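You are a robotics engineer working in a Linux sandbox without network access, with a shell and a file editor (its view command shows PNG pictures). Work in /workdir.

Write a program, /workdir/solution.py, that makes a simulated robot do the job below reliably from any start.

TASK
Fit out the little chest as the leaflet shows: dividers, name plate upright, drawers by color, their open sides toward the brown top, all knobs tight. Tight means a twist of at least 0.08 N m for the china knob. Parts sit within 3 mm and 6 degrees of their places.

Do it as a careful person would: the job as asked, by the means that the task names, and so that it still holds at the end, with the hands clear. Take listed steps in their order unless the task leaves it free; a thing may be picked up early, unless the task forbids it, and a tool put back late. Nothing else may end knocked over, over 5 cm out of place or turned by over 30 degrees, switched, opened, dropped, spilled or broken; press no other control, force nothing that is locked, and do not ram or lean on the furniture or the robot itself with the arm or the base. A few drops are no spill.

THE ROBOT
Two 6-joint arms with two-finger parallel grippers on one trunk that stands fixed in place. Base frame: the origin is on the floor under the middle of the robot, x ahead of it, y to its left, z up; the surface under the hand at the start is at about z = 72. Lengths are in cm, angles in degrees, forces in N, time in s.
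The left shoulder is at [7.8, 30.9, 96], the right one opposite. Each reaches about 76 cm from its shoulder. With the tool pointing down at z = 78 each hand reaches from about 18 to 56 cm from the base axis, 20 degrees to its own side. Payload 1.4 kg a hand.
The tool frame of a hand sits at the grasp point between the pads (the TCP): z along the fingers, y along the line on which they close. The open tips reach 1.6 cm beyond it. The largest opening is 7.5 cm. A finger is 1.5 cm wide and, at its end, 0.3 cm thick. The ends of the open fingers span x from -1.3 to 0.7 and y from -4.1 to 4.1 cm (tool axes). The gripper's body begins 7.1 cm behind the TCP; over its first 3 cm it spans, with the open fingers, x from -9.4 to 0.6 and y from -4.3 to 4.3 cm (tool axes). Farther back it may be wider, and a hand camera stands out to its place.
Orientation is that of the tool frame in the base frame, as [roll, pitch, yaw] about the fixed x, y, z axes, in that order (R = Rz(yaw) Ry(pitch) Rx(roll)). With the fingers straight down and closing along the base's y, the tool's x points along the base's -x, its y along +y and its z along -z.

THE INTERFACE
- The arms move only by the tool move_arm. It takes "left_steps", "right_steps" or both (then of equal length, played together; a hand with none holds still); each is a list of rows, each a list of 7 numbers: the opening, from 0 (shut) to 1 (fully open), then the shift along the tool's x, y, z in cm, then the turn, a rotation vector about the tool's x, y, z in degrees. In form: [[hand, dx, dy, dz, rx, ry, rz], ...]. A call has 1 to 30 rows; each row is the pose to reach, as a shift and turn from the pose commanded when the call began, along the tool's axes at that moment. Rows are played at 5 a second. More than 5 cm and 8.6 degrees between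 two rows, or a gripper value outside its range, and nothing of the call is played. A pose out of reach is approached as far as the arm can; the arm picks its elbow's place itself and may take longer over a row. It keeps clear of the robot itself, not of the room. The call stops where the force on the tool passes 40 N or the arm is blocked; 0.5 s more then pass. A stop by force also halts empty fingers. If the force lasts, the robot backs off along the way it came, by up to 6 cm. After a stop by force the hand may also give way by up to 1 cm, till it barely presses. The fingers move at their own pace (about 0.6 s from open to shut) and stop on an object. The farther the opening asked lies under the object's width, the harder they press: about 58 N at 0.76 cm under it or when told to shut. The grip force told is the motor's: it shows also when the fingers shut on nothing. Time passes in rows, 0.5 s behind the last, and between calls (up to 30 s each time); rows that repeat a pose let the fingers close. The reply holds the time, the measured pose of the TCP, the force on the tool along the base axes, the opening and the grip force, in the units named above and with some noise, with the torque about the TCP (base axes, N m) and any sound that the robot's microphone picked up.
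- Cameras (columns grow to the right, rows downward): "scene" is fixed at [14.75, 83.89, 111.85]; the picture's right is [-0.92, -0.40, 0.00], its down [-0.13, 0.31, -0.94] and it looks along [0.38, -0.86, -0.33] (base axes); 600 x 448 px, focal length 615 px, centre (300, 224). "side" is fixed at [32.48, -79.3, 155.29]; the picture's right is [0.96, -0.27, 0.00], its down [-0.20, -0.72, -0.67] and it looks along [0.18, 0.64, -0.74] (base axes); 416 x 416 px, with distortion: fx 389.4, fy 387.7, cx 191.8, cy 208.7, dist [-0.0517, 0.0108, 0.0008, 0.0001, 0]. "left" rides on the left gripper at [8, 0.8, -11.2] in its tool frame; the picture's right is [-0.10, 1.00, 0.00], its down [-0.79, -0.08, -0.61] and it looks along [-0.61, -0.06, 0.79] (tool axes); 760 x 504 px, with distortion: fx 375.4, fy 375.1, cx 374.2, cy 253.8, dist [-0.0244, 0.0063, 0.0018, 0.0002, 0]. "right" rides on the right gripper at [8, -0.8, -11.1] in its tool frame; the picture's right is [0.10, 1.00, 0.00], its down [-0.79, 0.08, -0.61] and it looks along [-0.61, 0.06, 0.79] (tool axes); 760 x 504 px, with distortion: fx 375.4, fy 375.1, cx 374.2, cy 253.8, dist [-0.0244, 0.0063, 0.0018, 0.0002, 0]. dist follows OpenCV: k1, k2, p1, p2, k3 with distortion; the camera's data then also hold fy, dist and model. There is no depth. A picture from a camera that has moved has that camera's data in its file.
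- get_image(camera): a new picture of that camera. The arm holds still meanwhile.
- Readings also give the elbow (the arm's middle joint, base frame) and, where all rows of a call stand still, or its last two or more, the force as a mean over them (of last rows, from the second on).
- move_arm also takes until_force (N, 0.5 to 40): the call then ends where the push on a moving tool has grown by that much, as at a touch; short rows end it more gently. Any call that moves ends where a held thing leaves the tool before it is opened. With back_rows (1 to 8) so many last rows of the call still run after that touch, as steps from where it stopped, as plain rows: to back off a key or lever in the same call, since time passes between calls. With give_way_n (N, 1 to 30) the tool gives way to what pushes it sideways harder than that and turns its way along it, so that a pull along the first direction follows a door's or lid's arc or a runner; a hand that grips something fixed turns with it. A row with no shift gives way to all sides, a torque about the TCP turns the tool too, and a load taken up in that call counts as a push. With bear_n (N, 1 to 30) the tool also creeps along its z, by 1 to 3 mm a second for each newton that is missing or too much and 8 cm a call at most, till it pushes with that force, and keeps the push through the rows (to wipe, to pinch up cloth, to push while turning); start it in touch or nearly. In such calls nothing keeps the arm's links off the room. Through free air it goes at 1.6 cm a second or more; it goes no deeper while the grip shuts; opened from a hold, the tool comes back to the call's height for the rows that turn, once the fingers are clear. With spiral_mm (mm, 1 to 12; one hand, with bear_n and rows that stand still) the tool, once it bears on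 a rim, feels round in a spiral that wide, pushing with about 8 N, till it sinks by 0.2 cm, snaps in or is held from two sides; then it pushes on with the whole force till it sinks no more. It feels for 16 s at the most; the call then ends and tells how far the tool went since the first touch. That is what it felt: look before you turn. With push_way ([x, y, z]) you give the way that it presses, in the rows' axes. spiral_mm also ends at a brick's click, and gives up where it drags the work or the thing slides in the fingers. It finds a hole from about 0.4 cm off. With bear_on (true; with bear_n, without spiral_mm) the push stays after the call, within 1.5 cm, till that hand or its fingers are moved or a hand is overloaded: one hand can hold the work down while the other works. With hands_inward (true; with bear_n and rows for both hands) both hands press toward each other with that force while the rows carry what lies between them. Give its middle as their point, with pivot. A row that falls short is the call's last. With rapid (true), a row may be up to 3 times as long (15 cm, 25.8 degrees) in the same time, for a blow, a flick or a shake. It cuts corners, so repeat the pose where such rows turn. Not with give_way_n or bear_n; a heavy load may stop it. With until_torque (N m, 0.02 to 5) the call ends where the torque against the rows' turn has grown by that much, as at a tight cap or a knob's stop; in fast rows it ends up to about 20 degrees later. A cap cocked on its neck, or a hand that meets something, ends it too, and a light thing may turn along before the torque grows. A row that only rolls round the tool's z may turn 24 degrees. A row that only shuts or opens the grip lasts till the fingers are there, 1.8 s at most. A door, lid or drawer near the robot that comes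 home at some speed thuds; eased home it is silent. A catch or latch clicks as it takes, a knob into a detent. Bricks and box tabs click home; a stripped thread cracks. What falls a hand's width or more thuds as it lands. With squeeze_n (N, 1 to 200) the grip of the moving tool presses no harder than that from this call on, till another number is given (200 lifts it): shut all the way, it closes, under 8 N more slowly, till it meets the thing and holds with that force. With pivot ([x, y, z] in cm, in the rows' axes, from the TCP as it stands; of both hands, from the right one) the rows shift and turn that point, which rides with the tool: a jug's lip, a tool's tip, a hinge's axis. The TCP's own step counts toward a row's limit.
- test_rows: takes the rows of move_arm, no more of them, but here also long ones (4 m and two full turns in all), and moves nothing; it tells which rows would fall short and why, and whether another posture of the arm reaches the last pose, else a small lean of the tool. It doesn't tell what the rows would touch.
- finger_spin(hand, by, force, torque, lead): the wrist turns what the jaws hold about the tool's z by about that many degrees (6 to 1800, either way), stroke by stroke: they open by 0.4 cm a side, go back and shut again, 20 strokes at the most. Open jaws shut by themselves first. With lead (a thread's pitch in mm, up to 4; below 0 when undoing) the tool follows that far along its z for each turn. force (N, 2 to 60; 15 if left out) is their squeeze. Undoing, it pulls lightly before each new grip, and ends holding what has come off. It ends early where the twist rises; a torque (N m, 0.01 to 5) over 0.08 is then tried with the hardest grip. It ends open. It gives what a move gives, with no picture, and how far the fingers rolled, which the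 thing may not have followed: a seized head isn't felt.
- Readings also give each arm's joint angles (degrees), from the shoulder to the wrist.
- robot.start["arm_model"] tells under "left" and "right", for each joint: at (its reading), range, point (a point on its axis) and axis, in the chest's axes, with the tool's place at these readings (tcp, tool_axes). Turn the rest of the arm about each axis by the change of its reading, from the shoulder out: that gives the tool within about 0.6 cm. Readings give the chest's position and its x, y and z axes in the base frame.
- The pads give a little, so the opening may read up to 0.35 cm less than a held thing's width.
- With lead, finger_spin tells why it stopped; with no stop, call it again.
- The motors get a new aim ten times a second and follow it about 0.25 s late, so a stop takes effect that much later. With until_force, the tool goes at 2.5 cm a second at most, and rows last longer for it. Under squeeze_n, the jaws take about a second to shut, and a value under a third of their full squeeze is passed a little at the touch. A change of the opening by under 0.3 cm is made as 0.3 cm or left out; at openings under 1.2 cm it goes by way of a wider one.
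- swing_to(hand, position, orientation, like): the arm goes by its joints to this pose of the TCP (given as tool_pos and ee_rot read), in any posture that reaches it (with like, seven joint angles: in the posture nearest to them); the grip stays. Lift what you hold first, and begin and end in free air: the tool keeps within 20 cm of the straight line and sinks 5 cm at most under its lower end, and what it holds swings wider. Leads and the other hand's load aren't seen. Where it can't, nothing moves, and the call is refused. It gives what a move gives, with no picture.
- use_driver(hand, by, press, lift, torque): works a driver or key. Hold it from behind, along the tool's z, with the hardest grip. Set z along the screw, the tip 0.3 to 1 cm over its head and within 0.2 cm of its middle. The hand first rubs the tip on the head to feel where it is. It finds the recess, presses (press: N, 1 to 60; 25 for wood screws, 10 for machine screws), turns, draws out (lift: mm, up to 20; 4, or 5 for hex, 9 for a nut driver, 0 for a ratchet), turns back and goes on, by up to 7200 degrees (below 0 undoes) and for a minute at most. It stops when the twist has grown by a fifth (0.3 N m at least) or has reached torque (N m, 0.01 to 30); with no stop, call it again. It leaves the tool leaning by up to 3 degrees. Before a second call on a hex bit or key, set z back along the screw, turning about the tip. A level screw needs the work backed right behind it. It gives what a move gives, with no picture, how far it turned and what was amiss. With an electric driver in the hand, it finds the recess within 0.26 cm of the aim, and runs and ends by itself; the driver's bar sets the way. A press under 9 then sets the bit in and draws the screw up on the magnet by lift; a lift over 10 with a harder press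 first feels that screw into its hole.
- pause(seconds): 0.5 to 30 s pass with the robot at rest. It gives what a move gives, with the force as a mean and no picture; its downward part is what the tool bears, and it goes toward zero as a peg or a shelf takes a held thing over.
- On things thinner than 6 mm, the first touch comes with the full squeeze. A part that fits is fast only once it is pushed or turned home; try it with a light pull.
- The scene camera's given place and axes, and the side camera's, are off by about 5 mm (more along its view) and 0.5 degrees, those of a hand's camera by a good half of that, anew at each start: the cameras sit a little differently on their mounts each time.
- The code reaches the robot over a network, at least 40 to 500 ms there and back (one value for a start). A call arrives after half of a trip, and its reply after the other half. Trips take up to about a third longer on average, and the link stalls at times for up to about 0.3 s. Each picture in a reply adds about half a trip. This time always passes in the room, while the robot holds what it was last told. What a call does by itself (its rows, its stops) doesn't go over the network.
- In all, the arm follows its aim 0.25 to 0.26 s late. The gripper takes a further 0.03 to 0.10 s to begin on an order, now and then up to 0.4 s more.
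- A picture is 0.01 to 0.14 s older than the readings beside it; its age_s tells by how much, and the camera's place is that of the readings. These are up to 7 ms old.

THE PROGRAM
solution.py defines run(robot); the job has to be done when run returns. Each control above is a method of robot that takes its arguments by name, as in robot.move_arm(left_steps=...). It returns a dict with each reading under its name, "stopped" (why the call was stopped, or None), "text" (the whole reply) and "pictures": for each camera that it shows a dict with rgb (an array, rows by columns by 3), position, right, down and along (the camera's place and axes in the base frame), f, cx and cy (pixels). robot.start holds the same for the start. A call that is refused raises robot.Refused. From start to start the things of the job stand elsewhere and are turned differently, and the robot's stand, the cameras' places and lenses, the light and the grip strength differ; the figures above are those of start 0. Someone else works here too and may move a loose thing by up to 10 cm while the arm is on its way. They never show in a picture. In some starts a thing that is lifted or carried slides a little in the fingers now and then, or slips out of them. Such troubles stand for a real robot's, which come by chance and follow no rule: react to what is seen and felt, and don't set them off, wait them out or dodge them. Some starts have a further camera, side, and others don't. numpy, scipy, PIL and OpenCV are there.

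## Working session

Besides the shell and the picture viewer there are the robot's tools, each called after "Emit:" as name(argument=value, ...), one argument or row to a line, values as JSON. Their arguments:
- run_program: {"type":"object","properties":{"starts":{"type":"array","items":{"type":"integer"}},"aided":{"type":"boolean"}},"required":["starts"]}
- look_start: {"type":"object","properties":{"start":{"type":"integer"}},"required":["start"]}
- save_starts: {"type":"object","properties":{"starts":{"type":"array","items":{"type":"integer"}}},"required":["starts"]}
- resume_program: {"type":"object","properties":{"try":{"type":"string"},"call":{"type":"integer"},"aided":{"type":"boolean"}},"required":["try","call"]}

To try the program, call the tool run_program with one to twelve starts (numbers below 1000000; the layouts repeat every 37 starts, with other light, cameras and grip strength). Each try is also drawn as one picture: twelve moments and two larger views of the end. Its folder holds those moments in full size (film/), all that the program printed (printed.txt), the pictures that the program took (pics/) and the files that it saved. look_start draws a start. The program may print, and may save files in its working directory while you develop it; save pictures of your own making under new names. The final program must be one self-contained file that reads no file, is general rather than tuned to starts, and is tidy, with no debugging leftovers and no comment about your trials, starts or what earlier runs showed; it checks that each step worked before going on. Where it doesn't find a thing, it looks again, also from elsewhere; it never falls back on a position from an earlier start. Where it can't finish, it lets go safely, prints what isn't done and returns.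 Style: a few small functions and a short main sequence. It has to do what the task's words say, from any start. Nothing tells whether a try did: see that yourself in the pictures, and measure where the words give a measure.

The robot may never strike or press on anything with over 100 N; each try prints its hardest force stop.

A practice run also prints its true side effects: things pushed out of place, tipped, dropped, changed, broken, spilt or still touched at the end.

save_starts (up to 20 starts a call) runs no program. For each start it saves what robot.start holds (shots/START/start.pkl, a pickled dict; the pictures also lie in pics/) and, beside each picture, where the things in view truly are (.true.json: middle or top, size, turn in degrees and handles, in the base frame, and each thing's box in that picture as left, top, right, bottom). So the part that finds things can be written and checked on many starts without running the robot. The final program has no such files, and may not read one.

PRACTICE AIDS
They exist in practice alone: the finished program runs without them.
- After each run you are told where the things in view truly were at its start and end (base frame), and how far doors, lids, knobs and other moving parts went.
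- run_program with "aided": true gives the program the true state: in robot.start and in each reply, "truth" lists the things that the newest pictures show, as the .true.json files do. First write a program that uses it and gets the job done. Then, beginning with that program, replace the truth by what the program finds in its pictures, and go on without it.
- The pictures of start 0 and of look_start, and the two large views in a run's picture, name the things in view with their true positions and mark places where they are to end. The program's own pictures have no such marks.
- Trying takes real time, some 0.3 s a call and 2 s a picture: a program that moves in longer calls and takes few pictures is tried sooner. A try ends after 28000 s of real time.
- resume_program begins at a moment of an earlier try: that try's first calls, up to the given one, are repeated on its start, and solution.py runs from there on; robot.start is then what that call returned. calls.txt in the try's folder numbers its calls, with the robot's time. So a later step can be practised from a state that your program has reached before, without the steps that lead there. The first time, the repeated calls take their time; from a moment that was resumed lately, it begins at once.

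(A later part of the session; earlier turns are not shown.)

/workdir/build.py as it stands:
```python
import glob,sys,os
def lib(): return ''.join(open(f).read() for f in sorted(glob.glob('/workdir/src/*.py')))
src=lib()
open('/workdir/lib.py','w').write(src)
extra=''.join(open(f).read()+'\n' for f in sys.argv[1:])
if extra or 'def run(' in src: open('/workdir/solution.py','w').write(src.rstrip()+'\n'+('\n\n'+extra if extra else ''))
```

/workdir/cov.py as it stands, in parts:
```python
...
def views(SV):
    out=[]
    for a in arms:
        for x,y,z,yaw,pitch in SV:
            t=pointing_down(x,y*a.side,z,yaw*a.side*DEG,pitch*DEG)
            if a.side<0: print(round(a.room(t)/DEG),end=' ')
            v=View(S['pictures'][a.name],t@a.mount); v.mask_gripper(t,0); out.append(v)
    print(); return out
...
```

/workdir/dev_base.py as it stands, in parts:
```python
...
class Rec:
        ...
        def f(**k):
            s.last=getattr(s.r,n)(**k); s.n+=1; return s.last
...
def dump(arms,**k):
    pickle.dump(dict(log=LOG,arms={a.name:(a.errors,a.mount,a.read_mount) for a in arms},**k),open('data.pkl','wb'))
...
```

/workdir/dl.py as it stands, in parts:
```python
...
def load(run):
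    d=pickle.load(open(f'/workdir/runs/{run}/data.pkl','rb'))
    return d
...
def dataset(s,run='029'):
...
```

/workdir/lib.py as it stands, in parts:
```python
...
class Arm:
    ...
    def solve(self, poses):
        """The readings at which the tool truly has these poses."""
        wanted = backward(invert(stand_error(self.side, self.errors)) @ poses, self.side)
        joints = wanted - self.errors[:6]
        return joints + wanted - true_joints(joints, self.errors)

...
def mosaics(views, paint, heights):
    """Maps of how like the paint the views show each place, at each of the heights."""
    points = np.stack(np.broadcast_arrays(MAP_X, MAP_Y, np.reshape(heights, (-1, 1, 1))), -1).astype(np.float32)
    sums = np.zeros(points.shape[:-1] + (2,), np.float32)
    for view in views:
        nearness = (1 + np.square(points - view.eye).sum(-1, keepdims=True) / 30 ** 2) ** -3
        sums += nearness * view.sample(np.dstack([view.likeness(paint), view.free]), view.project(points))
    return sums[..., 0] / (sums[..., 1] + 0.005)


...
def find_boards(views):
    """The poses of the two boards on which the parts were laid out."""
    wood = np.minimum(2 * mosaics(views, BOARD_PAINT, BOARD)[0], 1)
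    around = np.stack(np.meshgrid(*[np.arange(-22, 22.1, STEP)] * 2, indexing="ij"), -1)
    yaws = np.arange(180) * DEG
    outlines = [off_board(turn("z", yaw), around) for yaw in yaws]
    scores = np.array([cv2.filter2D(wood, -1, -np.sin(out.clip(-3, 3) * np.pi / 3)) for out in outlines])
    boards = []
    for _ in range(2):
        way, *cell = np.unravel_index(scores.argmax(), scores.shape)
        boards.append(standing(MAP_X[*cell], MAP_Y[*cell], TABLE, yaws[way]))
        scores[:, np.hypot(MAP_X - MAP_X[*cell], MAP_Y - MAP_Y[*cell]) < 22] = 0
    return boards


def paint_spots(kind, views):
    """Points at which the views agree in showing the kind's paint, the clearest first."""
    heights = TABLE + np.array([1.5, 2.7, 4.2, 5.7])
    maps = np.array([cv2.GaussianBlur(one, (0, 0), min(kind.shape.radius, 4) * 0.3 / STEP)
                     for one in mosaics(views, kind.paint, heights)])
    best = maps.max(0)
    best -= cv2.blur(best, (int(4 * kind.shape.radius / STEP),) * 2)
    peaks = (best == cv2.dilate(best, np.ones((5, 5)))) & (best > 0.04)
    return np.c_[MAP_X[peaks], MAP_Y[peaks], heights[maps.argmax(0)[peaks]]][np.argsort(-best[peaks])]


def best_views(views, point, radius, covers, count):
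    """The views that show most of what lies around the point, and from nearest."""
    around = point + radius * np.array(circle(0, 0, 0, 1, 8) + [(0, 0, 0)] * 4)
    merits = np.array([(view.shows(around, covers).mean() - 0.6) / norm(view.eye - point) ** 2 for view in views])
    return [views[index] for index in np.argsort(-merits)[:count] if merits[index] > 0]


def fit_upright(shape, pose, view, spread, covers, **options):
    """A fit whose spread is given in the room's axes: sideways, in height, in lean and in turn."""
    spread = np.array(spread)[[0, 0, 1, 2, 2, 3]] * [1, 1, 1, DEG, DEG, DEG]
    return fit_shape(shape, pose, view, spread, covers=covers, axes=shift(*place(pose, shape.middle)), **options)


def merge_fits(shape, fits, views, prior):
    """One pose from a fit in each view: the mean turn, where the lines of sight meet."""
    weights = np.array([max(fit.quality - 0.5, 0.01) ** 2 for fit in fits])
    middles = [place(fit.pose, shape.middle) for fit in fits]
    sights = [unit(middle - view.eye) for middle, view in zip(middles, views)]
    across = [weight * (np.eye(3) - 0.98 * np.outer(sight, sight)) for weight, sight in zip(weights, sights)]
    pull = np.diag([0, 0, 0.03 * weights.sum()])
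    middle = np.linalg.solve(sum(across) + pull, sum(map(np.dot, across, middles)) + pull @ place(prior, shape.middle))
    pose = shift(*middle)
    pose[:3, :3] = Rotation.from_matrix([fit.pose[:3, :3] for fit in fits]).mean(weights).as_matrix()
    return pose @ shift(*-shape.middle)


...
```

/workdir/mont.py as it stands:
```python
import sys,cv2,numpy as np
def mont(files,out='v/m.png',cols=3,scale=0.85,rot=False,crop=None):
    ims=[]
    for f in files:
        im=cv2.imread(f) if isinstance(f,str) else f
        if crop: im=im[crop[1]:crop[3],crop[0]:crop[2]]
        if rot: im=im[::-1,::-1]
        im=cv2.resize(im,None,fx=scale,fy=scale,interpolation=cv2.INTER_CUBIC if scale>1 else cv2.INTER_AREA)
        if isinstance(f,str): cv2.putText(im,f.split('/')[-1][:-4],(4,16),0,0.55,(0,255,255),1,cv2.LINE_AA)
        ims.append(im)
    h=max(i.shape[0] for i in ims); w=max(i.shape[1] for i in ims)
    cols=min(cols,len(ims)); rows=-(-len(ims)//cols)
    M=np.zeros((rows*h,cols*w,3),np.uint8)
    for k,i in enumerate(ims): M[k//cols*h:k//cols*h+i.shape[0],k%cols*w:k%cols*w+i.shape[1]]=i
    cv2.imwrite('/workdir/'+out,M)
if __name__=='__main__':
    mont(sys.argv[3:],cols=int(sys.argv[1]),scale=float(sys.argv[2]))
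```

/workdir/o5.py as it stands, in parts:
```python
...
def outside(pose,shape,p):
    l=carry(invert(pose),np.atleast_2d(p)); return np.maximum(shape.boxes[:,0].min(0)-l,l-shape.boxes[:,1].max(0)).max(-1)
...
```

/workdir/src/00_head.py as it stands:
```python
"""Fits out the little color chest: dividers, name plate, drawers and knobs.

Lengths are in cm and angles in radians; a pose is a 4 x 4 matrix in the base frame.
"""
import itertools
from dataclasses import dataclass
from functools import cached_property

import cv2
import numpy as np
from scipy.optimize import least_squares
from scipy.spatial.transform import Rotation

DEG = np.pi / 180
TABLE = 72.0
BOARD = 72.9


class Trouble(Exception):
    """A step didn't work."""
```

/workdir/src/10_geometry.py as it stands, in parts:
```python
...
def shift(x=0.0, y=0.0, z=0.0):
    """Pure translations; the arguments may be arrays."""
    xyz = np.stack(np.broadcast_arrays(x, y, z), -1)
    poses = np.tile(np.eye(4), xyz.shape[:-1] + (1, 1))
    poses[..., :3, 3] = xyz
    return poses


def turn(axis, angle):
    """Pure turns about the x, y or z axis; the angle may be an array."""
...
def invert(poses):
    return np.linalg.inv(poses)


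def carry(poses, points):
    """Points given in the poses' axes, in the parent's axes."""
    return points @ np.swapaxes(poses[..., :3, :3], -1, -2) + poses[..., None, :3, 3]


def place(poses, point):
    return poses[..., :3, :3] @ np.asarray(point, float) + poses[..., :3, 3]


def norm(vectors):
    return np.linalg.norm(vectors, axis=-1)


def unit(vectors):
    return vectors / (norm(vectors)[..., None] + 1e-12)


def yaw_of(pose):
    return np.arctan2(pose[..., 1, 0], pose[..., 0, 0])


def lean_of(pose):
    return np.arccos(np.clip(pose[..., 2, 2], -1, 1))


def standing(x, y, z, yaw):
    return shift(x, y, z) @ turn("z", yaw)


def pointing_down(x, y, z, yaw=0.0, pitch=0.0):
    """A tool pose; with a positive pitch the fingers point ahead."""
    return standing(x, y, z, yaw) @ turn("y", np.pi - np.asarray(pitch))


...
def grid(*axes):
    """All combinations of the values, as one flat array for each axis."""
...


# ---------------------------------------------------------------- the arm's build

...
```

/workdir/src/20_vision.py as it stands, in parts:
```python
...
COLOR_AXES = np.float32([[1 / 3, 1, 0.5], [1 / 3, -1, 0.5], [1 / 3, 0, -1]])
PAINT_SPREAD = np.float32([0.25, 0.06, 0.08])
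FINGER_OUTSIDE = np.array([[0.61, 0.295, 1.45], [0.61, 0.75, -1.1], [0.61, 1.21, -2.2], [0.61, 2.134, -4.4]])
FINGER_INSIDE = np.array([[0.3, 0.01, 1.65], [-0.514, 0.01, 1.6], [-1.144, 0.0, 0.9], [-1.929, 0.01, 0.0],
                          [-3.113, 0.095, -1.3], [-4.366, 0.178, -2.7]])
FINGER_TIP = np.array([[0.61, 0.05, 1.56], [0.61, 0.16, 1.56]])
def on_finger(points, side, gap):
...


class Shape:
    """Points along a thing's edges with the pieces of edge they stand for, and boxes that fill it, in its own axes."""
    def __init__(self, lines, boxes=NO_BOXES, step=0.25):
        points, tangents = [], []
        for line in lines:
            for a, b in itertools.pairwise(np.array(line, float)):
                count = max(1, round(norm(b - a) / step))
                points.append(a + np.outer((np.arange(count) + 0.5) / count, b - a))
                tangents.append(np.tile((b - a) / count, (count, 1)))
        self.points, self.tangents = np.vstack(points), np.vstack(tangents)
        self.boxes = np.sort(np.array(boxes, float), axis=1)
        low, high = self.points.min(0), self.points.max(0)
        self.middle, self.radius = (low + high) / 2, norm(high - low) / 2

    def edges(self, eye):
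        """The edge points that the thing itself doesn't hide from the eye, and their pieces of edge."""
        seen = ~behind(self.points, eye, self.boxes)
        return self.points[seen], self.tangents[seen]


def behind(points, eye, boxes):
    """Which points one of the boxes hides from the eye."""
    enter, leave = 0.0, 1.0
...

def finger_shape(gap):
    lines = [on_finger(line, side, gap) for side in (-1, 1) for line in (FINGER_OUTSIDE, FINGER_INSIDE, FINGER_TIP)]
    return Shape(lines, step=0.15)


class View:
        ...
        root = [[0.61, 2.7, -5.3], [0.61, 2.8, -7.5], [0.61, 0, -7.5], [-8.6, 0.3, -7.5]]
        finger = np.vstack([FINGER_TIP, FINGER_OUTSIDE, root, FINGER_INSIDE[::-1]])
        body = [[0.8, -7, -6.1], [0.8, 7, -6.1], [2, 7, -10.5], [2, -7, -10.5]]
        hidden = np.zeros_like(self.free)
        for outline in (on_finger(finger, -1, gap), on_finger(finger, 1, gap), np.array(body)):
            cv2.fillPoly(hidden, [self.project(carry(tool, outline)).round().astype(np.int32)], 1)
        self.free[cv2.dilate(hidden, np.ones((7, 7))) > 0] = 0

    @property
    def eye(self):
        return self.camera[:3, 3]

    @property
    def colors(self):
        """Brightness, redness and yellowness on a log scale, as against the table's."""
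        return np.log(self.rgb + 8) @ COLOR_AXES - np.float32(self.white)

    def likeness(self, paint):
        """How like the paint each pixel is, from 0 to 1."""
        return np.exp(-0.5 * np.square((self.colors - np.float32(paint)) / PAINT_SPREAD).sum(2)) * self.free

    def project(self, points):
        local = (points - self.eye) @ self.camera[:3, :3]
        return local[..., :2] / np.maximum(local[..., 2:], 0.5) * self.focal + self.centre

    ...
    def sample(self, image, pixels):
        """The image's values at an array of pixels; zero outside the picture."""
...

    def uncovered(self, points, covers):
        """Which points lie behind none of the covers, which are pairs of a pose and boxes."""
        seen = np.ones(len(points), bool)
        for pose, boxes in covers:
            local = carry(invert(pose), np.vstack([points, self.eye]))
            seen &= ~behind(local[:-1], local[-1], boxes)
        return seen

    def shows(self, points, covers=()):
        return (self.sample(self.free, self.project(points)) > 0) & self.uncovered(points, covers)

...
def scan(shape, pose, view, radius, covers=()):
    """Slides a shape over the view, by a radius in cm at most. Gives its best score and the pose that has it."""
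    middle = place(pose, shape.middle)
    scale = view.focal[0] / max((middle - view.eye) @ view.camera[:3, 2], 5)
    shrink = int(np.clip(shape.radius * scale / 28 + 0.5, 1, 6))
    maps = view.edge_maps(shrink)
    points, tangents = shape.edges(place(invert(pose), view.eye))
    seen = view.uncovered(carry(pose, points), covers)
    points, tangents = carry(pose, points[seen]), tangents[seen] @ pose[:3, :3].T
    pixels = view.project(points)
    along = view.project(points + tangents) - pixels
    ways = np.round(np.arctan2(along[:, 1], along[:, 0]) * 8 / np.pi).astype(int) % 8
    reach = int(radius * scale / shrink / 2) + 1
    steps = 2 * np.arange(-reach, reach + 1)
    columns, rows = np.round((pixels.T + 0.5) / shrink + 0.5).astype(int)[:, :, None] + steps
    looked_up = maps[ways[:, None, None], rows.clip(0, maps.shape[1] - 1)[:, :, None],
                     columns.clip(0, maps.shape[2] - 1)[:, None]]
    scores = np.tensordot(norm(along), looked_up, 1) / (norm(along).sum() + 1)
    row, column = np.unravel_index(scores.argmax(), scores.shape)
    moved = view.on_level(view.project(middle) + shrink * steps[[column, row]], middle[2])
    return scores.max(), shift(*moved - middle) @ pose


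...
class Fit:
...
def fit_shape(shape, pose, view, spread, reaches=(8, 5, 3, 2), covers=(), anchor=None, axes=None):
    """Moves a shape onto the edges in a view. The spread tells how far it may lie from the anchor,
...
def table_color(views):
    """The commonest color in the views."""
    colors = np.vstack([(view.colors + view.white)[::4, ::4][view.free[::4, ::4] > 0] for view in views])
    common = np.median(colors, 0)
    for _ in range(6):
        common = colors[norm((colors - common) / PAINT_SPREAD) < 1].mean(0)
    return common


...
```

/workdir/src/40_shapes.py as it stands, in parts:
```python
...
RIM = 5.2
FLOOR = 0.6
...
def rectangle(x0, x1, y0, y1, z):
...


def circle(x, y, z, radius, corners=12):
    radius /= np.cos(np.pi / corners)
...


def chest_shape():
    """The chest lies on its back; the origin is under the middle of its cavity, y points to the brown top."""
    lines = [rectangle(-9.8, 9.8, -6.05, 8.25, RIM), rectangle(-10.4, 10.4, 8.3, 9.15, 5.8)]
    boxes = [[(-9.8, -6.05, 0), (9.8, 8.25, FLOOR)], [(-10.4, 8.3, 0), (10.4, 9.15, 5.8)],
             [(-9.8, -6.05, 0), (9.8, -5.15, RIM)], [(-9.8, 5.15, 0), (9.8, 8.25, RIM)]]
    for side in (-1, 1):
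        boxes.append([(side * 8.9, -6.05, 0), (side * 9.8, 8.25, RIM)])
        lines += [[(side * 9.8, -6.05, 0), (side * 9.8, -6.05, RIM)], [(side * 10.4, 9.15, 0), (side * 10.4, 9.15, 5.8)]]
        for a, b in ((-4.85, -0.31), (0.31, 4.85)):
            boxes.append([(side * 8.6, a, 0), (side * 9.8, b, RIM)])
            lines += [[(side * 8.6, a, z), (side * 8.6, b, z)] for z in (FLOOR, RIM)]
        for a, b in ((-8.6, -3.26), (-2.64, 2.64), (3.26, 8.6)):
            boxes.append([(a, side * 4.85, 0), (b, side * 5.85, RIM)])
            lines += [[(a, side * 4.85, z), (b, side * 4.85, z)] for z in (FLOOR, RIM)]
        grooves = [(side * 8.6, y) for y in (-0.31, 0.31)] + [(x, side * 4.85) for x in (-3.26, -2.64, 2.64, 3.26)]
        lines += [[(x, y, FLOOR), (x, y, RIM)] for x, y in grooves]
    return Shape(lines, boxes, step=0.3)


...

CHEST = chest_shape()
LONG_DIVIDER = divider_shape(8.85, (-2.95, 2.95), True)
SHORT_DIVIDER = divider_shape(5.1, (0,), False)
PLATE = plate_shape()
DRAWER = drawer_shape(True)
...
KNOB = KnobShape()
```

```bash
cd /workdir && cp -r src src_bak1 && python - <<'E'
import re
def sub(path,a,b):
    s=open(path).read(); assert a in s,(path,a); open(path,'w').write(s.replace(a,b,1))
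sub('src/00_head.py',"from functools import cached_property\n","from functools import cache, cached_property\n")
sub('src/00_head.py',"from scipy.spatial.transform","from scipy.spatial import ConvexHull\nfrom scipy.spatial.transform")
v='src/20_vision.py'
sub(v,'''        self.middle, self.radius = (low + high) / 2, norm(high - low) / 2
''','''        self.middle, self.radius = (low + high) / 2, norm(high - low) / 2

    @cached_property
    def bounds(self):
        return np.array([self.boxes[:, 0].min(0), self.boxes[:, 1].max(0)])

    @cached_property
    def corners(self):
        return np.c_[*grid(*self.bounds.T)]
''')
sub(v,'''def finger_shape(gap):
    lines = [on_finger(line, side, gap) for side in (-1, 1) for line in (FINGER_OUTSIDE, FINGER_INSIDE, FINGER_TIP)]
    return Shape(lines, step=0.15)
''','''def uncovered(points, eye, covers):
    """Which points lie behind none of the covers, which are pairs of a pose and boxes."""
    seen = np.ones(len(points), bool)
    for pose, boxes in covers:
        local = carry(invert(pose), np.vstack([points, eye]))
        seen &= ~behind(local[:-1], local[-1], boxes)
    return seen


def finger_shape(gap, step=0.15):
    lines = [on_finger(line, side, gap) for side in (-1, 1) for line in (FINGER_OUTSIDE, FINGER_INSIDE, FINGER_TIP)]
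    return Shape(lines, step=step)
''')
s=open(v).read()
a=s.index("    def uncovered(self"); b=s.index("    def shows(self")
s=s[:a]+s[b:]
s=s.replace("self.uncovered(points, covers)","uncovered(points, self.eye, covers)").replace("view.uncovered(carry(pose, points), covers)","uncovered(carry(pose, points), view.eye, covers)")
s=s.replace('''    @property
    def colors(self):
        """Brightness, redness and yellowness on a log scale, as against the table's."""
        return np.log(self.rgb + 8) @ COLOR_AXES - np.float32(self.white)

    def likeness(self, paint):
        """How like the paint each pixel is, from 0 to 1."""
        return np.exp(-0.5 * np.square((self.colors - np.float32(paint)) / PAINT_SPREAD).sum(2)) * self.free
''','''    def tones(self, rgb):
        """Brightness, redness and yellowness on a log scale, as against the table's."""
        return np.log(rgb + 8) @ COLOR_AXES - np.float32(self.white)

    def tones_at(self, points):
        return self.tones(self.sample(self.rgb, self.project(points)))

    def likeness(self, paint):
        """How like the paint each pixel is, from 0 to 1."""
        return np.exp(-0.5 * np.square((self.tones(self.rgb) - np.float32(paint)) / PAINT_SPREAD).sum(2)) * self.free
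''')
s=s.replace("(view.colors + view.white)[::4, ::4][view.free[::4, ::4] > 0]","view.tones(view.rgb[::4, ::4][view.free[::4, ::4] > 0]) + view.white")
open(v,'w').write(s)
sub('src/40_shapes.py',"    boxes = [[(-9.8, -6.05, 0), (9.8, 8.25, FLOOR)],","    boxes = [[(-9.8, -7.65, 0), (9.8, 8.25, FLOOR)],")
sub('src/40_shapes.py','''CHEST = chest_shape()''','''def rail_shape(half):
    """The rails on a board between which a divider stands at first."""
    return Shape([rectangle(1 - half, half - 1, -1.15, 1.15, 1.35)], [[(1 - half, -1.15, 0), (half - 1, 1.15, 1.35)]])


CHEST = chest_shape()''')
sub('src/10_geometry.py','''# ---------------------------------------------------------------- the arm's build''','''def outside(bounds, points):
    """How far outside a box the points lie."""
    beyond = np.maximum(bounds[0] - points, points - bounds[1])
    return norm(np.maximum(beyond, 0)) + np.minimum(beyond.max(-1), 0)


def penalty(room, least, enough):
    """A cost that is 0 with enough room, 4 with the least that will do, and infinite below that."""
    return np.where(room < least, np.inf, 4 * (np.maximum(enough - room, 0) / (enough - least)) ** 2)


# ---------------------------------------------------------------- the arm's build''')
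E
cat > src/45_parts.py <<'E'
# ---------------------------------------------------------------- the kinds of parts

@dataclass(eq=False)
class Grip:
    """The tool's pose in a part's axes, the width that it holds, and what it costs to carry and to fit a part so."""
    pose: np.ndarray
    width: float
    cost: float
    fitting_cost: float


@dataclass(eq=False)
class Kind:
    """What like parts share. Rests are the ways in which one may be found, stands those in which it may be set down,
    and twins the turns that change nothing for its use. The spot is where its paint shows."""
    name: str
    shape: Shape
    paint: tuple = ()
    spot: tuple = ()
    rests: list = ()
    stands: list = ()
    twins: list = (np.eye(4),)
    grips: list = ()
    count: int = 1


@dataclass(eq=False)
class Part:
    """A thing on the table. Once it is fitted, its seat is its pose in the chest's axes."""
    kind: Kind
    pose: np.ndarray
    seat: np.ndarray = None

    @property
    def middle(self):
        return place(self.pose, self.kind.shape.middle)


def tipped(axis, degrees, lift):
    return shift(z=lift) @ turn(axis, degrees * DEG)


def turned(poses, step, end=180):
    """The poses, each turned about the upright in steps of so many degrees."""
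    return [turn("z", yaw * DEG) @ pose for pose in poses for yaw in range(0, end, step)]


def grips_at(point, width, yaws, slants, fitting):
    """Grips that have the middle of the pads at the point or, at some cost, just short of it. A slanted grip tilts
    about the line on which the fingers close. A part can be fitted with slants up to the fitting one."""
    return [Grip(pointing_down(*point, yaw * DEG, slant * DEG) @ shift(0.3, 0, -0.8 - short), width,
                 min(abs(slant) / 30, 1.5) + 5 * short, abs(slant) / 10 if abs(slant) <= fitting and not short else np.inf)
            for yaw in yaws for slant in slants for short in (0, 0.35)]


def divider_kind(name, shape, count):
    grips = grips_at((shape.bounds[0, 0] + 2.6, 0, 3.2), 0.5, [0], (0, -20, 20), 20)
    return Kind(name, shape, (-0.38, 0.18, 0.41), (0, 0, 3), turned([UPRIGHT], 5), turned([UPRIGHT], 20),
                turned([UPRIGHT], 180, 360), grips, count)


def drawer_kind(color, paint):
    rests = (turned([UPRIGHT], 10) + turned([tipped("x", 16, 0), tipped("y", 16, 0)], 15, 360)
             + turned([tipped("x", 87, 2.2), tipped("y", 87, 2.55)], 12, 360))
    grips = [grip for width, yaws in ((4.9, (0, 180)), (5.7, (90, 270)))
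             for grip in grips_at((0, 0, 4.9), width, yaws, (0, -20, 20, -45, 45), 20)]
    return Kind(color + " drawer", DRAWER, paint, (0, 0, 5), rests, turned([UPRIGHT], 30, 360), grips=grips)


def plate_kind():
    rests = turned([UPRIGHT], 10) + turned([tipped("x", 18, 0), tipped("y", 14, 0)], 15, 360)
    grips = [grip for width, yaws in ((2.0, (0, 180)), (5.4, (90, 270)))
             for grip in grips_at((0, 0, 1.0), width, yaws, (0, -20, 20), 0 if width > 2 else -1)]
    return Kind("name plate", PLATE, (-0.72, -0.02, -0.09), (0, 0, 1), rests, turned([UPRIGHT], 30, 360), grips=grips)


def knob_kind():
    rests = [UPRIGHT, tipped("x", 180, 2.4)] + turned([tipped("y", 74, 0.7)], 20, 360)
    stands = [UPRIGHT] + turned([tipped("y", 90, 1.15)], 30, 360)
    grips = grips_at((0, 0, 1.75), 2.3, [0], (0, -25, 25, -42, 42, -135, 135), 0)
    return Kind("knob", KNOB, (0.3, -0.03, -0.03), (0, 0, 1.8), rests, stands, turned([UPRIGHT], 20, 360), grips, 6)


def chest_kind():
    walls = [((x, y, RIM - 1), (90, 270)) for x in (-9.2, 9.2) for y in (-2.5, 2.5)]
    walls += [((x, -5.45, RIM - 1), (0, 180)) for x in (-5.9, 0, 5.9)]
    return Kind("chest", CHEST, grips=[grip for point, yaws in walls for grip in grips_at(point, 1.2, yaws, (0, 20), 0)])


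UPRIGHT = np.eye(4)
DRAWER_PAINTS = {"red": (-0.72, 0.78, 0.41), "yellow": (-0.36, 0.2, 0.87), "green": (-0.26, -0.12, 0.1),
                 "pink": (0.0, 0.2, 0.07), "teal": (-0.6, -0.47, -0.36), "grey": (-0.62, -0.02, -0.12)}
DRAWERS = [drawer_kind(color, paint) for color, paint in DRAWER_PAINTS.items()]
LONG = divider_kind("long divider", LONG_DIVIDER, 1)
SHORT = divider_kind("short divider", SHORT_DIVIDER, 2)
NAME_PLATE, KNOBS, FRAME = plate_kind(), knob_kind(), chest_kind()
KINDS = [*DRAWERS, LONG, SHORT, NAME_PLATE, KNOBS]


E
cat > src/55_bench.py <<'E'
# ---------------------------------------------------------------- what stands on the table

BOARD_HALF = np.array([14, 11])


def off_board(board, points):
    """How far outside a board the points lie."""
    return (abs((points[..., :2] - board[:2, 3]) @ board[:2, :2]) - BOARD_HALF).max(-1)


class Bench:
    """The arms, and all that is known to be on the table."""

    def __init__(self, arms, chest, boards):
        self.arms, self.boards = arms, boards
        self.chest = Part(FRAME, chest)
        self.parts = [self.chest]
        self.hold = None
        corners = np.array(rectangle(-BOARD_HALF[0], BOARD_HALF[0], -BOARD_HALF[1], BOARD_HALF[1], 0))
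        self.outline = ConvexHull(carry(np.array(boards), corners).reshape(-1, 3)[:, :2]).equations

    def known(self, kind):
        return [part for part in self.parts if part.kind is kind]

    def loose(self, kind):
        return [part for part in self.known(kind) if part.seat is None]

    def fitted(self):
        return [part for part in self.parts if part.seat is not None]

    def move_chest(self, pose):
        self.chest.pose = pose
        for part in self.fitted():
            part.pose = pose @ part.seat

    def covers(self, *but):
        return [(part.pose, part.kind.shape.boxes) for part in self.parts if part not in but]

    def off_boards(self, points):
        return np.min([off_board(board, points) for board in self.boards], 0)

    def level(self, points):
        return np.where(self.off_boards(points) < 0, BOARD, TABLE)

    def beyond(self, points):
        """How far the points lie outside the ground that the two boards span."""
        return (points[..., :2] @ self.outline[:, :2].T + self.outline[:, 2]).max(-1)

    def clearance(self, points, *but):
        """How far the points are from the things on the table, up to 3 cm."""
        room = np.full(points.shape[:-1], 3.0)
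        for part in self.parts:
            if part not in but:
                near = outside(part.middle + np.outer([-1, 1], [part.kind.shape.radius + 3] * 3), points) < 0
                local = carry(invert(part.pose), points[near])
                room[near] = np.minimum(room[near], outside(part.kind.shape.bounds, local))
        return room


E
cat > src/60_find.py <<'E'
# ---------------------------------------------------------------- finding things

STEP = 0.5
MAP_X, MAP_Y = np.meshgrid(np.arange(5, 85, STEP), np.arange(-70, 80, STEP), indexing="ij")
BOARD_PAINT = (0.1, 0.09, 0.25)
CLEAR, DOUBTFUL = 0.68, 0.5


def mosaics(views, paint, heights):
    """Maps of how like the paint the views show each place, at each of the heights."""
    points = np.stack(np.broadcast_arrays(MAP_X, MAP_Y, np.reshape(heights, (-1, 1, 1))), -1).astype(np.float32)
    sums = np.zeros(points.shape[:-1] + (2,), np.float32)
    for view in views:
        nearness = (1 + np.square(points - view.eye).sum(-1, keepdims=True) / 30 ** 2) ** -3
        sums += nearness * view.sample(np.dstack([view.likeness(paint), view.free]), view.project(points))
    return sums[..., 0] / (sums[..., 1] + 0.005)


def find_boards(views):
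    """The poses of the two boards on which the parts were laid out."""
    wood = np.minimum(2 * mosaics(views, BOARD_PAINT, BOARD)[0], 1)
    around = np.stack(np.meshgrid(*[np.arange(-22, 22.1, STEP)] * 2, indexing="ij"), -1)
    yaws = np.arange(180) * DEG
    outlines = [off_board(turn("z", yaw), around) for yaw in yaws]
    scores = np.array([cv2.filter2D(wood, -1, -np.sin(out.clip(-3, 3) * np.pi / 3)) for out in outlines])
    boards = []
    for _ in range(2):
        way, *cell = np.unravel_index(scores.argmax(), scores.shape)
        boards.append(standing(MAP_X[*cell], MAP_Y[*cell], TABLE, yaws[way]))
        scores[:, np.hypot(MAP_X - MAP_X[*cell], MAP_Y - MAP_Y[*cell]) < 22] = 0
    return boards


def paint_spots(kind, views):
    """Points at which the views agree in showing the kind's paint, the clearest first."""
    heights = TABLE + np.array([1.5, 2.7, 4.2, 5.7])
    maps = np.array([cv2.GaussianBlur(one, (0, 0), min(kind.shape.radius, 4) * 0.3 / STEP)
                     for one in mosaics(views, kind.paint, heights)])
    best = maps.max(0)
    best -= cv2.blur(best, (int(4 * kind.shape.radius / STEP),) * 2)
    peaks = (best == cv2.dilate(best, np.ones((5, 5)))) & (best > 0.03)
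    return np.c_[MAP_X[peaks], MAP_Y[peaks], heights[maps.argmax(0)[peaks]]][np.argsort(-best[peaks])]


def best_views(views, point, radius, covers, count=4):
    """The views that show most of what lies around the point, and from nearest."""
    around = point + min(radius, 4) * np.array(circle(0, 0, 0, 1, 8) + [(0, 0, 0)] * 4)
    merits = np.array([(view.shows(around, covers).mean() - 0.5) / norm(view.eye - point) ** 2 for view in views])
    return [views[index] for index in np.argsort(-merits)[:count] if merits[index] > 0]


def fit_upright(shape, pose, view, spread, covers, **options):
    """A fit whose spread is given in the room's axes: sideways, in height, in lean and in turn."""
    spread = np.array(spread)[[0, 0, 1, 2, 2, 3]] * [1, 1, 1, DEG, DEG, DEG]
    return fit_shape(shape, pose, view, spread, covers=covers, axes=shift(*place(pose, shape.middle)), **options)


def merge_fits(shape, fits, views, prior):
    """One pose from a fit in each view: the mean turn, where the lines of sight meet."""
    weights = np.array([max(fit.quality - 0.5, 0.01) ** 2 for fit in fits])
    middles = [place(fit.pose, shape.middle) for fit in fits]
    sights = [unit(middle - view.eye) for middle, view in zip(middles, views)]
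    across = [weight * (np.eye(3) - 0.98 * np.outer(sight, sight)) for weight, sight in zip(weights, sights)]
    pull = np.diag([0, 0, 0.03 * weights.sum()])
    middle = np.linalg.solve(sum(across) + pull, sum(map(np.dot, across, middles)) + pull @ place(prior, shape.middle))
    pose = shift(*middle)
    pose[:3, :3] = Rotation.from_matrix([fit.pose[:3, :3] for fit in fits]).mean(weights).as_matrix()
    return pose @ shift(*-shape.middle)


def paint_match(kind, pose, views, covers):
    """How well the views show the kind's paint on the first box of its shape, from 0 to 1."""
    cube = np.c_[*grid(*[np.linspace(0, 1, 5)] * 3)]
    low, high = kind.shape.boxes[0]
    skin = carry(pose, low + (high - low) * cube[(cube % 1 == 0).sum(1) == 1])
    tones = np.vstack([view.tones_at(skin)[view.shows(skin, [*covers, (pose, kind.shape.boxes)])] for view in views])
    return np.exp(-(norm((np.median(tones, 0) - kind.paint) / PAINT_SPREAD) / 5.5) ** 4) if len(tones) else 0.0


def fit_in_views(kind, pose, views, covers):
    """Fits a part to all the views at once. Wrong paint lowers the quality."""
    shape = kind.shape
    for spread in ((0.7, 0.4, 6, 6), (0.4, 0.3, 4, 4)):
        pose = merge_fits(shape, [fit_upright(shape, pose, view, spread, covers) for view in views], views, pose)
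    fits = [fit_upright(shape, pose, view, (0.2, 0.15, 1.5, 1.5), covers, reaches=(4, 3, 2)) for view in views]
    counts = np.array([fit.count for fit in fits]) + 1e-6
    quality = np.average([fit.quality for fit in fits], weights=counts) * paint_match(kind, pose, views, covers)
    return Fit(pose, quality * min(counts.sum() / 30 / shape.radius, 1), counts.sum(), sum(fit.strain for fit in fits))


def recognize(bench, kind, spot, views, guesses=()):
    """The best fit of the kind near a spot, in whichever way it rests there."""
    covers, shape = bench.covers(), kind.shape
    poses = [shift(*spot[:2] - place(rest, kind.spot)[:2], bench.level(spot)) @ rest for rest in kind.rests]
    firsts = list(guesses)
    for view in views[:2]:
        scans = sorted((scan(shape, pose, view, shape.radius * 0.7, covers) for pose in poses), key=lambda one: -one[0])
        fits = [fit_upright(shape, pose, view, (1, 0.4, 8, 8), covers) for _, pose in scans[:8]]
        firsts += [fit.pose for fit in sorted(fits, key=lambda fit: -fit.evidence)[:3]]
    fits = [fit_in_views(kind, pose, views, covers) for pose in firsts]
    fits = [fit for fit in fits if vacant(bench, place(fit.pose, shape.middle), kind)]
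    return max(fits, key=lambda fit: fit.evidence, default=Fit(poses[0], 0.0, 0))


def vacant(bench, point, kind):
    """Whether no known thing stands at the point. Rails are meant for dividers."""
    rails = [part for part in bench.parts if part.kind.name == "rails" and kind in (LONG, SHORT)]
    return bench.clearance(np.array([[*point[:2], bench.level(point) + 1]]), *rails)[0] > 0.5


def find_parts(bench, kind, views):
    """Adds the missing parts of a kind to the bench, as far as the views show them."""
    spots, doubtful = paint_spots(kind, views), []
    for spot in spots[bench.beyond(spots) < 14][:40]:
        if len(bench.known(kind)) < kind.count and vacant(bench, spot, kind):
            fit = recognize(bench, kind, spot, best_views(views, spot, kind.shape.radius, bench.covers()))
            if fit.quality > CLEAR + 0.07:
                bench.parts.append(Part(kind, fit.pose))
            elif fit.quality > DOUBTFUL:
                doubtful.append(fit)
    for fit in sorted(doubtful, key=lambda fit: -fit.evidence):
        if len(bench.known(kind)) < kind.count and vacant(bench, place(fit.pose, kind.shape.middle), kind):
            bench.parts.append(Part(kind, fit.pose))


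def add_rails(bench):
    for part in bench.known(LONG) + bench.known(SHORT):
        if bench.off_boards(part.middle) < 0 and lean_of(part.pose) < 30 * DEG:
            rails = Kind("rails", rail_shape(part.kind.shape.bounds[1, 0]))
            bench.parts.append(Part(rails, standing(*part.middle[:2], BOARD, yaw_of(part.pose))))


def face_brightness(view, pose, xs, y, covers):
    points = carry(pose, np.c_[*grid(xs, [y], np.linspace(2, 3.6, 9))])
    seen = view.shows(points, covers)
    return np.median(view.tones_at(points[seen])[:, 0]) if seen.mean() > 0.3 else np.nan


def open_side_vote(view, pose, covers):
    """Above 0 if the view shows that a drawer is open toward its y: dark there, between bright walls."""
    eye = place(invert(pose), view.eye)
    side = np.sign(eye[1])
    facing = side * unit(eye - [0, 2.2 * side, 2.5])[1]
    covers = [*covers, (pose, DRAWER.boxes)]
    inside = face_brightness(view, pose, np.linspace(-1.6, 1.6, 9), 2.2 * side, covers)
    walls = np.mean([face_brightness(view, pose, [x], 2.2 * side, covers) for x in (-2.33, 2.33)])
    openness = np.nansum([(walls - inside - 0.27) / 0.25, (-0.92 - inside) / 0.5])
    return side * np.clip(openness, -2, 2) * np.clip((facing - 0.2) / 0.3, 0, 1)


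@cache
def word_pattern():
    drawn = cv2.putText(np.zeros((60, 260), np.uint8), "COLORS", (10, 45), cv2.FONT_HERSHEY_TRIPLEX, 1.5, 255, 3)
    x, y, width, height = cv2.boundingRect(drawn)
    word = np.float32(drawn[y - 8:y + height + 8, x:x + width])
    word = cv2.GaussianBlur(cv2.resize(word, (64, 16), interpolation=cv2.INTER_AREA), (0, 0), 0.8)
    return word - word.mean(1, keepdims=True)


def word_vote(view, pose, covers):
    """Above 0 if the view shows that the plate's word stands upright toward its y."""
    y, x = grid(np.arange(11.5, -12, -1) * 0.05, np.arange(-37.5, 38) * 0.05)
    points = carry(pose, np.c_[x, y, np.ones_like(x)])
    seen = view.tones_at(points)[:, 0].reshape(24, 76)
    seen = seen - seen.mean(1, keepdims=True)
    upright, reverse = (cv2.matchTemplate(one.copy(), word_pattern(), cv2.TM_CCOEFF_NORMED).max()
                        for one in (seen, seen[::-1, ::-1]))
    return 5 * (upright - reverse) * view.shows(points, covers).mean()


def direction_vote(kind, pose, views, covers):
    """Above 0 if the part has this pose, below 0 if it is turned round. Some kinds are the same both ways."""
    vote = {DRAWER: open_side_vote, PLATE: word_vote}.get(kind.shape)
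    if vote is None:
        return np.inf
    return sum(vote(view, fit_upright(kind.shape, pose, view, (0.3, 0.2, 2, 2), covers).pose, covers) for view in views)


E
python build.py && cat > o10.py <<'E'
from dl import *
import time,sys
for s in eval(sys.argv[1]):
    d,V=dataset(s); t0=time.time(); b=Bench([],d['chest'],find_boards(V))
    for k in KINDS:
        find_parts(b,k,V)
        if k is SHORT: add_rails(b)
    out=[]
    for k in KINDS:
        T=[t for t in d['truth'] if k.name.split()[0] in t['name']]
        if len(b.known(k))<k.count: out.append('MISSING '+k.name)
        for t in T:
            if not b.known(k): continue
            p=min(b.known(k),key=lambda p:norm(p.middle[:2]-t['centre'][:2])); e=norm(p.middle[:2]-t['centre'][:2]); l=lean_of(p.pose)/DEG
            if e>.7 or abs(l-t['tilt'])>6: out.append('%s d%.1f l%d/%d'%(k.name,e,l,t['tilt']))
    print(s,'%.0fs'%(time.time()-t0),out,flush=True)
    pickle.dump((d['chest'],b.boards,[(p.kind.name,p.pose) for p in b.parts[1:] if p.kind.name!='rails']),open(f'v/bench{s}.pkl','wb'))
E
export OMP_NUM_THREADS=1 OPENBLAS_NUM_THREADS=1
(python -W ignore o10.py "[37,38,41,43,49,51]" > v/a.txt 2>&1 &) ; python -W ignore o10.py "[57,63,65,66,69,72]" > v/b.txt 2>&1; sleep 20; cat v/a.txt v/b.txt
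```

```text
37 32s ['name plate d62.7 l36/0']
38 31s []
41 46s []
43 47s ['name plate d0.4 l7/17']
49 37s ['long divider d0.5 l8/0', 'short divider d5.1 l2/0', 'knob d0.1 l8/0']
57 28s ['long divider d0.2 l6/0']
63 34s ['knob d0.1 l6/0', 'knob d0.3 l7/0']
65 30s []
66 26s []
69 30s ['short divider d5.2 l4/0', 'name plate d66.4 l34/14']
72 43s ['long divider d0.8 l3/0', 'MISSING knob', 'knob d8.3 l1/0']
```

```bash
cd /workdir && cat > o11.py <<'E'
from dl import *
import lib,sys
from mont import mont
K={k.name:k for k in KINDS}; ims=[]
for s,name in eval(sys.argv[1]):
    d,V=dataset(s); chest,B,P=pickle.load(open(f'v/bench{s}.pkl','rb')); b=Bench([],chest,B); kind=K[name]
    b.parts+=[Part(K[n],p) for n,p in P if KINDS.index(K[n])<KINDS.index(kind)]
    print(s,name,[t['centre'] for t in d['truth'] if name.split()[0] in t['name']])
    S=paint_spots(kind,V); n=0
    for spot in S[b.beyond(S)<14][:40]:
        if not vacant(b,spot,kind): continue
        vs=best_views(V,spot,kind.shape.radius,b.covers()); f=recognize(b,kind,spot,vs); n+=1
        if f.quality>.45 or n<5: print('  ',spot,len(vs),'q%.2f n%d l%d'%(f.quality,f.count,lean_of(f.pose)/DEG),place(f.pose,kind.shape.middle),'paint %.2f'%(paint_match(kind,f.pose,vs,b.covers()) if vs else 0))
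        if f.quality>.75: b.parts.append(Part(kind,f.pose))
        if n>14: break
    ims.append(np.clip(mosaics(V,kind.paint,74.5)[0]*255,0,255).astype(np.uint8)[::-1,::-1,None].repeat(3,2))
mont(ims,cols=2,scale=2.5)
E
python -W ignore o11.py "[(37,'name plate'),(49,'short divider'),(69,'short divider'),(72,'knob')]"
```

```text
37 name plate [[51.8, -52.8, 72.5]]
   [ 79.  -16.   77.7] 4 q0.70 n201 l36 [ 76.65 -17.5   72.26] paint 0.83
   [77.   4.5 77.7] 4 q0.80 n191 l36 [74.69  5.54 72.3 ] paint 0.82
   [ 50.  -52.   74.7] 3 q0.95 n125 l2 [ 51.59 -52.92  72.84] paint 1.00
   [ 79.  -27.   77.7] 4 q0.61 n160 l23 [ 74.76 -22.34  72.81] paint 0.95
49 short divider [[38.0, -20.0, 75.1], [38.0, -25.3, 75.1]]
   [ 36.5 -19.5  76.2] 4 q0.80 n513 l2 [ 38.19 -20.25  74.96] paint 1.00
   [ 36.5 -24.   73.5] 4 q0.41 n506 l9 [ 37.72 -25.59  75.69] paint 0.98
   [ 23.5 -24.   77.7] 2 q0.51 n211 l7 [ 22.1  -21.13  74.96] paint 0.85
69 short divider [[48.0, -30.0, 75.1], [48.0, -35.3, 75.1]]
   [ 57.  -20.5  76.2] 4 q0.00 n0 l0 [ 57.  -20.5  75.1] paint 0.96
   [ 59.  -32.5  73.5] 4 q0.00 n0 l0 [ 59.  -32.5  75.1] paint 0.92
   [ 46.  -35.5  73.5] 4 q0.81 n441 l4 [ 48.23 -30.11  75.06] paint 1.00
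   [42.  59.5 77.7] 4 q0.02 n296 l5 [40.27 58.16 74.59] paint 0.09
   [76.  51.5 77.7] 4 q0.46 n247 l2 [76.3  58.2  74.19] paint 0.99
   [24.  50.5 74.7] 3 q0.64 n144 l12 [24.44 47.79 74.55] paint 1.00
   [34.5 33.5 77.7] 4 q0.45 n520 l18 [33.67 31.1  74.86] paint 0.94
72 knob [[55.2, -13.8, 74.1], [56.7, -23.0, 74.1], [48.4, -8.2, 73.2], [49.7, -20.3, 74.1], [36.4, -0.3, 73.2]]
   [ 50.5 -21.   74.7] 4 q0.77 n146 l1 [ 49.99 -20.31  74.2 ] paint 1.00
   [ 73.5 -15.5  73.5] 4 q0.40 n120 l71 [ 73.75 -15.01  73.07] paint 1.00
   [40.5 55.  73.5] 4 q0.27 n91 l74 [41.63 55.5  73.06] paint 1.00
   [ 57.  -23.5  74.7] 4 q0.80 n133 l1 [ 56.92 -22.97  74.36] paint 1.00
   [36.5 -0.5 76.2] 4 q0.77 n161 l2 [36.5  -0.23 73.49] paint 1.00
   [37.5 -8.5 74.7] 4 q0.78 n150 l3 [37.01 -8.43 73.36] paint 1.00
   [78.  26.  77.7] 4 q0.46 n94 l67 [76.48 24.4  72.97] paint 1.00
   [49.  -8.5 74.7] 4 q0.79 n191 l2 [48.61 -8.12 73.56] paint 1.00
```

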